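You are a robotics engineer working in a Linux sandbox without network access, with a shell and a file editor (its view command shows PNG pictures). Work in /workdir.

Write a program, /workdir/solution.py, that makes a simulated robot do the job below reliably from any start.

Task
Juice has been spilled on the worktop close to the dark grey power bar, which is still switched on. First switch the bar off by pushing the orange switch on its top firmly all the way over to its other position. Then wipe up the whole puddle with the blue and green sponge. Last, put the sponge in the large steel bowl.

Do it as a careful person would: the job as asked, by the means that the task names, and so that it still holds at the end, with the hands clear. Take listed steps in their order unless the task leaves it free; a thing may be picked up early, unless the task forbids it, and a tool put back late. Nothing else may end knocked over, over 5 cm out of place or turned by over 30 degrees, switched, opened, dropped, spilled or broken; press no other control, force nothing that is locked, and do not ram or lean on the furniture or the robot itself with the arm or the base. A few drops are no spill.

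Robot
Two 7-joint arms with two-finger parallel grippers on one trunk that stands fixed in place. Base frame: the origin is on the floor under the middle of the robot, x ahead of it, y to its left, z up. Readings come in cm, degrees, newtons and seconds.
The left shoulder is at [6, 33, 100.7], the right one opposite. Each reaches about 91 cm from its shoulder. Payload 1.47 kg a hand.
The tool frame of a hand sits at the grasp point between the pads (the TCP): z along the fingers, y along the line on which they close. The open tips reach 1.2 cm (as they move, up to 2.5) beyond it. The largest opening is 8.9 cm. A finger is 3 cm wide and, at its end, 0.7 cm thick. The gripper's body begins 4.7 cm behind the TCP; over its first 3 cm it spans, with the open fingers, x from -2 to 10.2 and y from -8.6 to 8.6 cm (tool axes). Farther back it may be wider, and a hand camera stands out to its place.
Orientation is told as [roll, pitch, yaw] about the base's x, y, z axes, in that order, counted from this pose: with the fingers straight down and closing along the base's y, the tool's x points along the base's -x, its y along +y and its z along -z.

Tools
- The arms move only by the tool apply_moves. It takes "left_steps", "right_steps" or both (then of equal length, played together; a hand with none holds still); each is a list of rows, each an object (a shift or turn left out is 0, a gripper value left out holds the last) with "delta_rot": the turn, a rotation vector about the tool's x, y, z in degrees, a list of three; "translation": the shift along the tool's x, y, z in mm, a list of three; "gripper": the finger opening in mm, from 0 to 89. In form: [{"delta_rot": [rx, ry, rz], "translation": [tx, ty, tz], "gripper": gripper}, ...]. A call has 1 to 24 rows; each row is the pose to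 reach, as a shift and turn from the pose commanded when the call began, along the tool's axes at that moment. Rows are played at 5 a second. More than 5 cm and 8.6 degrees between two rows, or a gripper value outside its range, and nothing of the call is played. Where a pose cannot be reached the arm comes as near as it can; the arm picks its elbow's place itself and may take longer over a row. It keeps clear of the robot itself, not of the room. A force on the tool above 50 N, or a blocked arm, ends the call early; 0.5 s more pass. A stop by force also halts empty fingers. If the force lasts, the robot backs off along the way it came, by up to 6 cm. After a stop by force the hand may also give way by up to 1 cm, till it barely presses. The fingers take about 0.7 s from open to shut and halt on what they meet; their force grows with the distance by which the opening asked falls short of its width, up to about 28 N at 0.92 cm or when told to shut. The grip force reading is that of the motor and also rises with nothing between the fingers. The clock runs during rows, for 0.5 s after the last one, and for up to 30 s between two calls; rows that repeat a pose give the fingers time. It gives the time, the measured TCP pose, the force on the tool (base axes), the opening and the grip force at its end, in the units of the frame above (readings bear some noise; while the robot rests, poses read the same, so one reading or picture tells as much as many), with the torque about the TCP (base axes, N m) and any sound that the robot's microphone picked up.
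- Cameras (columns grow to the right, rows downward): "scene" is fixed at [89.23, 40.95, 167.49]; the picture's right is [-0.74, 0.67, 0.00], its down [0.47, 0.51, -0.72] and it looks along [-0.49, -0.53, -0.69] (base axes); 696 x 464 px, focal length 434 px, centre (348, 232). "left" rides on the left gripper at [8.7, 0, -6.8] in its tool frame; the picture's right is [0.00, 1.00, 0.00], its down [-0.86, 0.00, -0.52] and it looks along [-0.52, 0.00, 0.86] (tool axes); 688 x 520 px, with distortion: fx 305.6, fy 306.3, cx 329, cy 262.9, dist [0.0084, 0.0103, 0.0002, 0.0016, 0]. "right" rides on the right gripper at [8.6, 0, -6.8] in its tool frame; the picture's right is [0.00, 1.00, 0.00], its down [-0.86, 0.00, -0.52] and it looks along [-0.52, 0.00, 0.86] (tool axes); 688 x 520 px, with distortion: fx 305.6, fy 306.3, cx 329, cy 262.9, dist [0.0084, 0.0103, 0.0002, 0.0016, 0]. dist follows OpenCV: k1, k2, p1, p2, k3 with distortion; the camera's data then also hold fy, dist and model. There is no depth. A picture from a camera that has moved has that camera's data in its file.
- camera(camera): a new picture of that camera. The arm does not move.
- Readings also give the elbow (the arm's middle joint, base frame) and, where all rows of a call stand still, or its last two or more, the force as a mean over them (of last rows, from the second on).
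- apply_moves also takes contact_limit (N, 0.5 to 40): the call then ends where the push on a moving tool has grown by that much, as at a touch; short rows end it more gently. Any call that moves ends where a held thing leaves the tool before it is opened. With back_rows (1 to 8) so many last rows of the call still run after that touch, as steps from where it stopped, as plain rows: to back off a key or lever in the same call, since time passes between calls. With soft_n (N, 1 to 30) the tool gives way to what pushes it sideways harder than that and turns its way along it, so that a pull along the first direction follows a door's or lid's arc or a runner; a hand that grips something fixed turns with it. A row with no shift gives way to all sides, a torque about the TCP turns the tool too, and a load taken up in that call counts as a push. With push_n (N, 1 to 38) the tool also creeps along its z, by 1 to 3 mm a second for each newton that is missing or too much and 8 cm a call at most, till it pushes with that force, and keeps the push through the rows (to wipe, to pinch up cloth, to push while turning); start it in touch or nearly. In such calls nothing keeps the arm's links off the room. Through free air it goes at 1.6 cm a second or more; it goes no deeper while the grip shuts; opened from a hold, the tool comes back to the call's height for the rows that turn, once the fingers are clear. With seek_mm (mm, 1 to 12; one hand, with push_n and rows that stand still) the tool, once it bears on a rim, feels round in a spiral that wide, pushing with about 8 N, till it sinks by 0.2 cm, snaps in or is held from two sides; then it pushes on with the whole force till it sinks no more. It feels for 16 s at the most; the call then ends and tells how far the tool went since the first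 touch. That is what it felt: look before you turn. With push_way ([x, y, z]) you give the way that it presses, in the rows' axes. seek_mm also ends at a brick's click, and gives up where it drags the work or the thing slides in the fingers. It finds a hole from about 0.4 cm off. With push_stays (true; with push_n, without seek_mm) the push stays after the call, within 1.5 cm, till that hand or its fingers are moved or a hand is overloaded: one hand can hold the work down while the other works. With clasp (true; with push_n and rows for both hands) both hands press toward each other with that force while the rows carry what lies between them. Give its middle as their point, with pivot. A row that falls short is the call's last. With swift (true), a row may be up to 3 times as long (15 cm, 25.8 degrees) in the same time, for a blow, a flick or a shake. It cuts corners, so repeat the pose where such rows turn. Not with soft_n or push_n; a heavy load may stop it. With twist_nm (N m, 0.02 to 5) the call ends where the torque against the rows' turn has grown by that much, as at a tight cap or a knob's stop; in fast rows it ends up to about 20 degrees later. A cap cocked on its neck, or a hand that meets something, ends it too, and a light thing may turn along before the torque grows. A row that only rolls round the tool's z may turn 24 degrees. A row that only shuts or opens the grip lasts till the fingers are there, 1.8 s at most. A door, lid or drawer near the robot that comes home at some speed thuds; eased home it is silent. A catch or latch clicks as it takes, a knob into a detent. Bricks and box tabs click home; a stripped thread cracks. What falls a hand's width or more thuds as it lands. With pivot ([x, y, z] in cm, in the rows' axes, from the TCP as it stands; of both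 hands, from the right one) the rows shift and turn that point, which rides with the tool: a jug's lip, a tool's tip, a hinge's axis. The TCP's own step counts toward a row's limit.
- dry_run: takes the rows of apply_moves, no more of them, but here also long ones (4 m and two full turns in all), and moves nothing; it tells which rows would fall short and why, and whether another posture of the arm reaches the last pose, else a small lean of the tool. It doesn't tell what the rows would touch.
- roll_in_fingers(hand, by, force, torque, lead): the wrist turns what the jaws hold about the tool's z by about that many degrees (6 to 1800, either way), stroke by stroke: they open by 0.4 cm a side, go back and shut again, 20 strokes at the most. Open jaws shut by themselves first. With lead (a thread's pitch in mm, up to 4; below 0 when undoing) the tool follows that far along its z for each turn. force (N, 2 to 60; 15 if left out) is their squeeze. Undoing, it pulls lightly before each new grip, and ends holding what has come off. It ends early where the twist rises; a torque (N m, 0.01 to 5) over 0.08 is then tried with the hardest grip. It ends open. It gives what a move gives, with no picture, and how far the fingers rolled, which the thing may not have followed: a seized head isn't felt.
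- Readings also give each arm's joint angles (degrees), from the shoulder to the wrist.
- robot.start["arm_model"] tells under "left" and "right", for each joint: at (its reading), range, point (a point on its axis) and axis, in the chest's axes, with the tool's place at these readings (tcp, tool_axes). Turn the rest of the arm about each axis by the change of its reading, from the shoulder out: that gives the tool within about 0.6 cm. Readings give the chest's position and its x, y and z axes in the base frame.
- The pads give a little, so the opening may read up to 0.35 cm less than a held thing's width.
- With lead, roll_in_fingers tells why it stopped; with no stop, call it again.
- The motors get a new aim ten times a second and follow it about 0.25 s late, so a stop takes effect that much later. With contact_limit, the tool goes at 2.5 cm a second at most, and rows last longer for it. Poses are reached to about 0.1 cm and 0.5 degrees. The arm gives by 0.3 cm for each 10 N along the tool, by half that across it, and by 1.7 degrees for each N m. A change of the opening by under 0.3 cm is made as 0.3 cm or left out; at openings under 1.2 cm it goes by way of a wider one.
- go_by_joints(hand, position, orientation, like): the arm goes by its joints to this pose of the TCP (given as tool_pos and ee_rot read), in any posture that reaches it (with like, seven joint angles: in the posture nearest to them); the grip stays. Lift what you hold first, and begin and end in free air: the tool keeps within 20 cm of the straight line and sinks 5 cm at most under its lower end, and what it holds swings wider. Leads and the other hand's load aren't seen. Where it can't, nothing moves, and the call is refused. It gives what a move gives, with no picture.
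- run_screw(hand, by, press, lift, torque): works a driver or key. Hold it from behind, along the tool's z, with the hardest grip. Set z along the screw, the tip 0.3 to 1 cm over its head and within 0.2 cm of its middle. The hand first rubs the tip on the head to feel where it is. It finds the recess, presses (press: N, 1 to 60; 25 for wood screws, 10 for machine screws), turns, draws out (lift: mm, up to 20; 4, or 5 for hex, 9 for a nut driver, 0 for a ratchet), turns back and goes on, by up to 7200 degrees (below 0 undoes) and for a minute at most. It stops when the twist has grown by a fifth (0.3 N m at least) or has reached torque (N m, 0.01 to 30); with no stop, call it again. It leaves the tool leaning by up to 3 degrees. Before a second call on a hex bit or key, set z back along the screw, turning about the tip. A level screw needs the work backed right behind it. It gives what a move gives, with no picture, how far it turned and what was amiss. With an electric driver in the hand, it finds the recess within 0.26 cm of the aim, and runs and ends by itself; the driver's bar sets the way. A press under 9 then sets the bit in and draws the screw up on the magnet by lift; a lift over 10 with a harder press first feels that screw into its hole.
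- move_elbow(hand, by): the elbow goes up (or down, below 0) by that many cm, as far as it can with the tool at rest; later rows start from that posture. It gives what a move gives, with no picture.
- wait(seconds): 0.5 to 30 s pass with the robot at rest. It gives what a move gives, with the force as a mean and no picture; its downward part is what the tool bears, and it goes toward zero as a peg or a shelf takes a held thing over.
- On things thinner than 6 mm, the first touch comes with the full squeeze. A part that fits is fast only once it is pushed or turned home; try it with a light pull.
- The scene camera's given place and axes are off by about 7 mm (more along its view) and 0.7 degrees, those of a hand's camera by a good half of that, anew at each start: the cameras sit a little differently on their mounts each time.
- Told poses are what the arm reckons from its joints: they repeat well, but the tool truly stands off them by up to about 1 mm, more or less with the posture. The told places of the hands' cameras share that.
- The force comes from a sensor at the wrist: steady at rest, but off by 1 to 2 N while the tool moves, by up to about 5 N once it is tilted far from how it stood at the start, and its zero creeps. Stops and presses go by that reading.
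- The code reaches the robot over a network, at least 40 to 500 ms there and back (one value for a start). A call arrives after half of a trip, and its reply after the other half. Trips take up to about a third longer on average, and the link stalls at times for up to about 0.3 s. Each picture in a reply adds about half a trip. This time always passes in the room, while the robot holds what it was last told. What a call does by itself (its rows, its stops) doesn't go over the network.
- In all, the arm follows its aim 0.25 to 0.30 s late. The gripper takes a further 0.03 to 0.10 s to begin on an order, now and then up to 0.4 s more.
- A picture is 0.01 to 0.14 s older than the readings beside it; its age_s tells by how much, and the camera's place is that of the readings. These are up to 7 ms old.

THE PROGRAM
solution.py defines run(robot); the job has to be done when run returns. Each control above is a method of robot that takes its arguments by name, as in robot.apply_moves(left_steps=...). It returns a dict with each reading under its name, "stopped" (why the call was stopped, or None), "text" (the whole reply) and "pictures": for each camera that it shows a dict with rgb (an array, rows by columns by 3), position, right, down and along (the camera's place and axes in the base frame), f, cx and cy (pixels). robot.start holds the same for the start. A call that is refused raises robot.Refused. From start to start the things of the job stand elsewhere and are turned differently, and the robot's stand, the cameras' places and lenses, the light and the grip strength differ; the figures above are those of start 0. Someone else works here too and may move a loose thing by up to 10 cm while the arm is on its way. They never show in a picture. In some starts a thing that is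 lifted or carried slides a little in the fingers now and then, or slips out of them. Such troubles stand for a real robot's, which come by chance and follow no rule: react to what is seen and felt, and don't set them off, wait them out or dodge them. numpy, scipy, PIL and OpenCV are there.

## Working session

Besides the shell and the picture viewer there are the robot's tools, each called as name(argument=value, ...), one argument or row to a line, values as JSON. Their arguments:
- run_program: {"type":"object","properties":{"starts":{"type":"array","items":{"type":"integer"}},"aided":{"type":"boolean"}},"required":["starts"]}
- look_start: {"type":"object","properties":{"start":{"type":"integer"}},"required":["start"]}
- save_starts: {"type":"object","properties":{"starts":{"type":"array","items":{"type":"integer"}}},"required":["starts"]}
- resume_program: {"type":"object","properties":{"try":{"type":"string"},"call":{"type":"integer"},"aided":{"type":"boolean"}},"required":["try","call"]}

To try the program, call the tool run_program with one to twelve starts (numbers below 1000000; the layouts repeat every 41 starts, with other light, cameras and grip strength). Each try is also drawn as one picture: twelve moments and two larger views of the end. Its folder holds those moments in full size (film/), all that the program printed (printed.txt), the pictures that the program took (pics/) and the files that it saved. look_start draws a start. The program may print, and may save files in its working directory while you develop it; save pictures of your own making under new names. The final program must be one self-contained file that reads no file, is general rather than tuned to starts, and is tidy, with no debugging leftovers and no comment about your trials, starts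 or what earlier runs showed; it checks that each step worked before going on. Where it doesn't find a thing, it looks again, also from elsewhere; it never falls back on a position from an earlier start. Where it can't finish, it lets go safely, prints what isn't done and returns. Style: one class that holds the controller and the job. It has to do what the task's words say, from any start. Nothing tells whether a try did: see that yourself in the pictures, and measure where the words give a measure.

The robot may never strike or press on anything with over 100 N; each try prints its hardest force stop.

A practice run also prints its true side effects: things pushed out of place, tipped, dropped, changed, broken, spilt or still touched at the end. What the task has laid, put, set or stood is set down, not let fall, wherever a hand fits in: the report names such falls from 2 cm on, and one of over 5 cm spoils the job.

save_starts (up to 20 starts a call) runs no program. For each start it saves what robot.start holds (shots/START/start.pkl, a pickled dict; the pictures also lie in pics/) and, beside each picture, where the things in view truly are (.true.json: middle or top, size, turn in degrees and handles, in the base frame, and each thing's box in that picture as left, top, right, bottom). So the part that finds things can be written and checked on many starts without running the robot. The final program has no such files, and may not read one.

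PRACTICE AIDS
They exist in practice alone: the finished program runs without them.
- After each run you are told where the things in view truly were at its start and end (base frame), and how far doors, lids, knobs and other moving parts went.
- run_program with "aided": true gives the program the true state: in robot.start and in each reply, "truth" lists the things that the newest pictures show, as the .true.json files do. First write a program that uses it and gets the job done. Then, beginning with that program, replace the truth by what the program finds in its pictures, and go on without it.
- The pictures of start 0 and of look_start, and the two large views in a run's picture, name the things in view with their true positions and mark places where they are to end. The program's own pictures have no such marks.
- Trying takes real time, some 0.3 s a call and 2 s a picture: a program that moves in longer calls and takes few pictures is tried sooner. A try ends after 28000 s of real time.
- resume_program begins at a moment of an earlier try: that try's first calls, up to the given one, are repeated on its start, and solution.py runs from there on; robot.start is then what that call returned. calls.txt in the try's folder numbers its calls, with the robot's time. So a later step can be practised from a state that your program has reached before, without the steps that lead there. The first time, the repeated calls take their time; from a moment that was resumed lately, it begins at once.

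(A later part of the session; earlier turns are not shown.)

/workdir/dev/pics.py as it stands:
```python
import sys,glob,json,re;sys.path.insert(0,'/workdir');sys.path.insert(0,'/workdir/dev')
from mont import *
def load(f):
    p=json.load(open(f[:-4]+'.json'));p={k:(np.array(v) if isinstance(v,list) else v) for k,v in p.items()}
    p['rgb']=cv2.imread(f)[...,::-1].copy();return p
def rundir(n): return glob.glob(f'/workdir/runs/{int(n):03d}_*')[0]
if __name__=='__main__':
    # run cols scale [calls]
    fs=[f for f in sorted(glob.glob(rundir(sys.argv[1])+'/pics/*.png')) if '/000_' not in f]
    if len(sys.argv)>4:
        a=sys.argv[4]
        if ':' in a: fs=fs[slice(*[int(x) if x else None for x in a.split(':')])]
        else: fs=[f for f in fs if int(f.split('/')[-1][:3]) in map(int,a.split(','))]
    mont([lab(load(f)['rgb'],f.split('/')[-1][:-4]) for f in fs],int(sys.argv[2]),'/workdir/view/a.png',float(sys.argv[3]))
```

run_program(
  starts=[0],
)

```text
start 0: the program ran to its end; ended at 124 s after 81 calls; force stops 0; side effects: none; picture: runs/008_start0/film.png
truly, at the start (base frame, cm): power bar switch middle [65.3, 20.3, 93.9], slid to 1.0 (shut 0.0, open 1.0); sponge middle [61.2, -11.0, 91.6]; steel mixing bowl middle [49.1, -35.7, 96.2], turned 100.0 degrees; cards drawer middle [53.5, 37.7, 97.5], slid to 0.0 (shut 0.0, open 10.0); memory card middle [56.7, 36.1, 96.1], turned 85.0 degrees; headers drawer middle [53.5, 37.7, 92.0], slid to 0.0 (shut 0.0, open 10.0); system master stick middle [62.6, 28.8, 90.4], turned 102.0 degrees; parts chest middle [53.0, 46.0, 95.6], turned 90.0 degrees; black wide plug middle [69.3, 14.0, 91.2], turned 90.0 degrees
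truly, at the end (base frame, cm): power bar switch middle [65.3, 19.3, 93.9], slid to -0.0 (shut 0.0, open 1.0); sponge middle [49.0, -35.3, 92.0]; steel mixing bowl middle [49.1, -35.7, 96.2], turned 100.0 degrees; cards drawer middle [53.5, 37.7, 97.5], slid to 0.0 (shut 0.0, open 10.0); parts chest middle [53.0, 46.0, 95.6], turned 90.0 degrees; memory card middle [56.7, 36.1, 96.1], turned 85.0 degrees; headers drawer middle [53.5, 37.7, 92.0], slid to 0.0 (shut 0.0, open 10.0); system master stick middle [62.6, 28.8, 90.4], turned 102.0 degrees; small monitor middle [70.7, -51.6, 95.0], turned 93.0 degrees; monitor stand middle [70.1, -52.2, 93.4], turned 93.0 degrees; black wide plug middle [69.3, 14.0, 91.2], turned 90.0 degrees; pin header middle [79.2, -38.3, 90.3], turned 96.0 degrees; socket header middle [79.5, -41.8, 90.3], turned 96.0 degrees; spray bottle middle [48.0, -80.2, 103.5], turned 90.0 degrees
truly, parts that move: power bar switch slides from 0 (shut) to 10 (open) mm: 10 at the start, -0 to 10 on the way, -0 at the end; cards drawer slides from 0 (shut) to 100 (open) mm: 0 at the start, 0 to 0 on the way, 0 at the end; headers drawer slides from 0 (shut) to 100 (open) mm: 0 at the start, 0 to 0 on the way, 0 at the end; write button slides from 0 (shut) to 1 (open) mm: -0 at the start, -0 to -0 on the way, -0 at the end; boards drawer slides from 0 (shut) to 100 (open) mm: 0 at the start, 0 to 0 on the way, 0 at the end; heat sinks drawer slides from 0 (shut) to 100 (open) mm: 0 at the start, 0 to 0 on the way, 0 at the end; back charger bay spring slides from 0 (shut) to 2 (open) mm: -0 at the start, -0 to -0 on the way, -0 at the end; front charger bay spring slides from 0 (shut) to 2 (open) mm: -0 at the start, -0 to -0 on the way, -0 at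 the end
The job is done.
```

```bash
cd /workdir; cut -c1-190 runs/008_start0/trace.txt | sed 's/stopped in row/S/; s/(right hand)//; s/(left hand)//; s/: the force on the tool.*//' ; python3 dev/pics.py 8 5 0.55
```

```text
  pic left 
  pic scene 
  pic right 
  = find_bar {switch=[65.1,19.9] angle=271.00 score=0.91 offset=2.10 end=[65.1,22.0]}
  = find_bar {switch=[64.4,19.8] angle=270.00 score=0.78 offset=2.90 end=[64.4,22.7]}
  = find_bar None
  t4.9 l n20 {'opening': 0} to[56.5,20.2,110.3,-34.4,17.4] at[56.57, 20.21, 110.31] F[0.1, 0.2, 0.0] w0.0/23.3 E[9.0, 33.0, 130.0]
  t6.1 l n3 {'opening': 0} to[59.5,21.2,108.6,-12.5,20.0] at[59.53, 21.13, 108.66] F[0.0, 0.3, 0.2] w0.0/22.4 E[10.0, 32.0, 130.0]
  pic left 
  = find_bar {switch=[65.5,20.6] angle=271.50 score=0.78 offset=2.15 end=[65.4,22.8]}
  = lamp_is_lit False
# push_switch 0.25
  t8.8 l n8 {'opening': 0} to[65.6,16.1,97.3,1.5,0.0] at[65.6, 16.12, 97.23] F[-0.1, -0.1, 0.0] w0.0/22.8 E[24.0, 27.0, 123.0]
  = force [0.0,0.0,0.0]
  t12.0 l n9 {'contact_limit': 3.0} to[65.6,16.1,94.8,1.5,0.0] at[65.61, 16.16, 95.83] F[-0.3, -0.1, 0.6] w0.0/22.7 E[24.0, 27.0, 123.0] S 7 
  = force [-0.2,0.0,0.3]
  t14.2 l n4 {'contact_limit': 3.0} to[65.6,16.2,94.8,1.4,0.0] at[65.62, 16.16, 95.83] F[-0.2, 0.0, 0.4] w0.0/22.8 E[24.0, 27.0, 123.0] S 3 
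  = force [-0.1,-0.1,0.2]
  t16.5 l n4 {'contact_limit': 3.0} to[65.6,16.2,94.8,1.4,0.0] at[65.63, 16.16, 95.83] F[-0.3, -0.1, 0.6] w0.0/23.0 E[24.0, 27.0, 123.0] S 3 
  = force [-0.3,0.0,0.3]
  t19.4 l n6 {} to[65.4,23.1,98.0,1.5,0.0] at[65.32, 23.19, 97.97] F[-0.1, 0.2, 0.0] w0.0/22.6 E[23.0, 30.0, 125.0]
  t21.0 l n5 {'contact_limit': 5.0} to[65.4,23.1,96.1,1.5,0.0] at[65.31, 23.11, 96.04] F[-0.2, 0.0, 0.1] w0.0/22.7 E[23.0, 30.0, 125.0]
  t25.3 l n18 {'contact_limit': 12.0} to[65.5,19.6,96.1,1.5,0.0] at[65.43, 20.42, 96.11] F[-2.2, 10.6, 1.3] w0.0/22.2 E[24.0, 29.0, 124.0]
  t26.7 l n4 {} to[65.5,20.4,99.1,1.5,0.0] at[65.42, 20.44, 98.98] F[-0.1, 0.0, -0.3] w0.0/23.0 E[24.0, 29.0, 124.0]
  t28.9 l n7 {'opening': 0} to[59.8,21.9,108.6,-11.8,20.0] at[59.74, 21.98, 108.58] F[0.0, 0.2, 0.0] w0.0/22.8 E[10.0, 32.0, 130.0]
  pic left 
  = find_bar {switch=[65.4,19.7] angle=271.50 score=0.85 offset=3.35 end=[65.3,23.0]}
  = lamp_is_lit False
# survey_puddle
  pic left 
  = find_puddle arr(248, 2)
  t31.1 l n5 {'opening': 0} to[43.8,18.8,108.6,-20.6,20.0] at[43.71, 18.88, 108.62] F[0.1, 0.4, 0.0] w0.0/22.6 E[-4.0, 36.0, 129.0]
  pic left 
  = find_puddle arr(332, 2)
  t33.1 l n6 {'opening': 0} to[46.3,21.8,108.6,-60.6,20.0] at[46.3, 21.85, 108.6] F[0.0, 0.0, 0.1] w0.0/22.8 E[0.0, 38.0, 130.0]
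  pic left 
  = find_puddle arr(323, 2)
  t36.0 l n10 {} to[44.0,39.0,116.7,9.0,10.0] at[43.93, 39.1, 116.57] F[0.1, 0.0, -0.5] w0.0/22.3 E[-1.0, 35.0, 130.0]
# pick_up
  pic scene 
  = find_sponge {place=[60.1,-11.9] angle=94.03 shape=(9.50,6.50,3.20) misfit=0.30}
  t40.8 r n20 {'opening': 0} to[52.4,-13.8,110.5,35.8,18.2] at[52.36, -13.75, 110.47] F[0.2, 0.2, 0.1] w0.0/22.5 E[6.0, -33.0, 130.0]
  t41.9 r n2 {'opening': 0} to[54.7,-14.0,108.6,21.3,20.0] at[54.69, -14.0, 108.63] F[0.2, -0.2, 0.3] w0.0/22.9 E[7.0, -32.0, 130.0]
  pic right 
  = find_sponge {place=[61.4,-10.4] angle=93.99 shape=(9.50,6.50,3.20) misfit=0.29}
  = find_bowl None
  pic scene 
  = find_bowl {place=[47.8,-37.2] score=0.37}
  = plan_grasp {pose=[61.4,-10.8,93.3,94.0,16.0] opening=8.85 squeeze=4.42 ahead=0.36 room=5.00 merit=4.45}
  t45.0 r n10 {'opening': 8.85} to[61.4,-10.8,108.5,94.0,16.0] at[61.38, -10.78, 108.4] F[0.4, 0.3, -0.2] w8.88/0.0 E[21.0, -29.0, 126.0]
  pic right 
  = find_bowl None
  pic scene 
  = find_bowl {place=[48.0,-37.5] score=0.37}
  t46.9 r n4 {} to[61.4,-10.8,97.8,94.0,16.0] at[61.33, -10.74, 97.84] F[0.2, 0.2, 0.2] w8.88/0.1 E[21.0, -29.0, 126.0]
  pic right 
  = find_sponge {place=[60.8,-11.1] angle=93.95 shape=(9.50,6.50,3.20) misfit=0.90}
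# close_on_sponge {pose=[61.4,-10.8,93.3,94.0,16.0] opening=8.85 squeeze=4.42 ahead=0.36 room=5.00 merit=4.45}
  t49.5 r n9 {'contact_limit': 5.0} to[61.4,-10.8,93.3,94.0,16.0] at[61.39, -10.72, 93.27] F[0.5, 0.0, 0.2] w8.88/0.0 E[22.0, -29.0, 126.0]
  pic right 
  = find_sponge {place=[60.8,-11.4] angle=93.88 shape=(9.50,6.50,3.20) misfit=1.50}
  t51.5 r n4 {'opening': 4.42} to[61.4,-10.8,93.3,94.0,16.0] at[61.45, -10.73, 93.55] F[0.1, -0.5, 3.1] w4.63/7.2 E[22.0, -29.0, 126.0]
  pic right 
  t53.2 r n4 {} to[61.4,-10.8,95.8,94.0,16.0] at[61.37, -10.8, 95.85] F[-0.1, 0.2, -0.2] w4.6/6.2 E[22.0, -29.0, 126.0]
  = close_on_sponge True
# rub ([51.9,11.5,93.3,49.2,16.0],[52.8,22.1,93.3,49.2,16.0],[50.9,22.3,93.3,49.2,16.0],[50.0,11.7,93.3,49.2,16.0])
  t56.2 r n12 {} to[51.9,11.5,95.8,49.2,16.0] at[51.85, 11.5, 95.86] F[0.5, 0.0, 0.0] w4.6/6.0 E[18.0, -23.0, 126.0]
  = force [0.4,0.1,0.1]
  = force [0.5,0.2,0.1]
  t60.9 r n11 {'contact_limit': 3.0} to[51.9,11.5,92.5,49.2,16.0] at[51.9, 11.56, 93.75] F[0.3, -0.1, 1.5] w4.63/6.6 E[18.0, -22.0, 126.0] S 9 : the force on the too
  = force [0.2,-0.1,1.5]
  = force [0.2,0.0,1.5]
  t64.0 r n1 {} to[51.9,11.6,93.4,49.3,16.1] at[51.94, 11.57, 93.65] F[0.4, 0.0, 2.8] w4.63/6.9 E[18.0, -22.0, 126.0]
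  = force [0.2,0.0,2.8]
  t65.9 r n1 {} to[51.9,11.6,93.2,49.3,16.1] at[51.9, 11.56, 93.52] F[0.2, 0.2, 3.8] w4.68/7.2 E[18.0, -22.0, 126.0]
  = force [0.2,0.4,3.9]
  t67.9 r n1 {} to[51.9,11.6,93.1,49.3,16.1] at[51.92, 11.59, 93.48] F[-0.2, -0.1, 4.1] w4.68/7.7 E[18.0, -22.0, 126.0]
  t72.5 r n20 {} to[50.0,11.7,93.1,49.2,16.0] at[49.94, 11.76, 93.49] F[0.3, 2.0, 3.5] w4.63/7.4 E[17.0, -22.0, 126.0]
  t77.1 r n20 {} to[46.3,14.3,93.1,49.2,16.0] at[46.29, 14.47, 93.45] F[0.7, 2.5, 3.9] w4.63/7.0 E[16.0, -22.0, 126.0]
  t78.2 r n2 {} to[46.1,12.0,93.1,49.2,16.0] at[46.11, 12.11, 93.45] F[0.3, 1.9, 3.8] w4.63/7.4 E[15.0, -23.0, 127.0]
  = force [0.7,2.0,3.8]
  t80.1 r n1 {} to[46.1,12.0,93.0,49.2,16.0] at[46.1, 12.08, 93.41] F[0.1, 1.7, 4.4] w4.63/7.2 E[15.0, -23.0, 127.0]
  = force [0.1,1.9,4.4]
  t85.8 r n20 {} to[48.0,11.8,93.0,49.2,16.0] at[48.02, 12.01, 93.41] F[0.4, 2.2, 4.1] w4.63/7.2 E[16.0, -23.0, 127.0]
  t90.5 r n20 {} to[52.1,13.9,93.0,49.2,16.0] at[52.09, 14.03, 93.37] F[0.2, 2.6, 4.4] w4.63/7.3 E[19.0, -21.0, 125.0]
  t91.5 r n2 {} to[51.9,11.5,93.0,49.2,16.0] at[51.91, 11.66, 93.37] F[0.5, 2.3, 4.4] w4.63/7.3 E[18.0, -22.0, 126.0]
  t92.7 r n3 {} to[51.9,11.5,96.0,49.2,16.0] at[51.92, 11.42, 95.98] F[0.1, 0.0, -0.6] w4.6/6.0 E[18.0, -23.0, 126.0]
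  t95.4 r n10 {} to[39.5,9.1,102.3,49.2,16.0] at[39.51, 9.07, 102.34] F[0.6, 0.0, -0.2] w4.6/6.0 E[9.0, -29.0, 130.0]
  pic right seat 0.89
  pic left 
  = juice_left None
  = juice_left None
# stow
  pic right seat 0.89
  = find_bowl None
  pic scene 
  = find_bowl {place=[47.8,-37.2] score=0.62}
  t100.9 r n20 {} to[47.1,-32.4,108.8,-0.0,16.0] at[47.1, -32.4, 108.84] F[0.6, 0.2, -0.3] w4.6/6.3 E[-2.0, -38.0, 129.0]
  t102.2 r n3 {} to[48.0,-37.3,108.8,-5.8,16.0] at[47.83, -37.33, 108.95] F[0.0, 0.1, -0.3] w4.6/6.2 E[-1.0, -37.0, 129.0]
  pic right seat 0.88
  = find_bowl {place=[49.2,-35.2] score=0.37}
  t104.6 r n8 {} to[49.5,-35.1,108.8,27.0,16.0] at[49.36, -35.16, 108.91] F[0.5, 0.1, -0.4] w4.6/6.0 E[1.0, -38.0, 130.0]
  pic right seat 0.89
  = find_bowl {place=[49.0,-35.2] score=0.41}
  t105.9 r n2 {} to[49.2,-35.1,107.3,27.0,16.0] at[49.13, -35.21, 107.41] F[0.1, -0.1, -0.4] w4.6/6.1 E[1.0, -39.0, 129.0]
# set_down 93.85
  t111.1 r n20 {'contact_limit': 6.0} to[49.2,-35.1,95.8,27.0,16.0] at[49.14, -35.16, 95.87] F[0.2, 0.3, -0.2] w4.6/6.0 E[3.0, -38.0, 130.0]
  = force [0.1,0.3,-0.1]
  t114.6 r n9 {'contact_limit': 2.5} to[49.2,-35.1,93.3,27.0,16.0] at[49.14, -35.18, 94.16] F[-0.1, -0.2, 1.0] w4.63/6.9 E[4.0, -38.0, 130.0] S 9 : the force on the 
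  = force [0.0,-0.2,0.9]
# let_go 7.90
  t117.1 r n4 {'opening': 7.899999999999999} to[49.1,-35.2,94.2,26.8,15.9] at[49.12, -35.18, 94.14] F[0.3, -0.1, -0.5] w7.92/0.1 E[4.0, -38.0, 130.0]
  t118.6 r n4 {} to[49.1,-35.2,97.7,26.8,15.9] at[49.13, -35.19, 97.67] F[0.2, 0.0, -0.1] w7.92/0.0 E[2.0, -38.0, 130.0]
  t120.2 r n5 {} to[49.1,-35.2,108.5,26.8,15.9] at[49.13, -35.16, 108.47] F[0.2, 0.0, -0.1] w7.92/0.0 E[1.0, -38.0, 130.0]
  = stow True
  t122.1 r n5 {'opening': 0} to[43.2,-35.0,108.6,-3.0,20.0] at[43.15, -34.97, 108.57] F[0.3, 0.0, 0.0] w0.0/22.4 E[-7.0, -38.0, 127.0]
  pic right 
  = find_sponge {place=[49.3,-34.8] angle=26.28 shape=(9.50,6.50,3.20) misfit=0.77}
  = find_bowl {place=[49.5,-35.2] score=0.44}
  t123.1 l n1 {} to[44.0,39.0,116.7,9.0,10.0] at[43.92, 39.07, 116.59] F[-0.1, -0.2, 0.1] w0.0/22.8 E[-1.0, 35.0, 130.0]
  t124.4 r n3 {} to[44.0,-39.0,116.7,-9.0,10.0] at[43.98, -38.97, 116.63] F[0.5, 0.1, -0.6] w0.0/22.5 E[-1.0, -36.0, 129.0]
```

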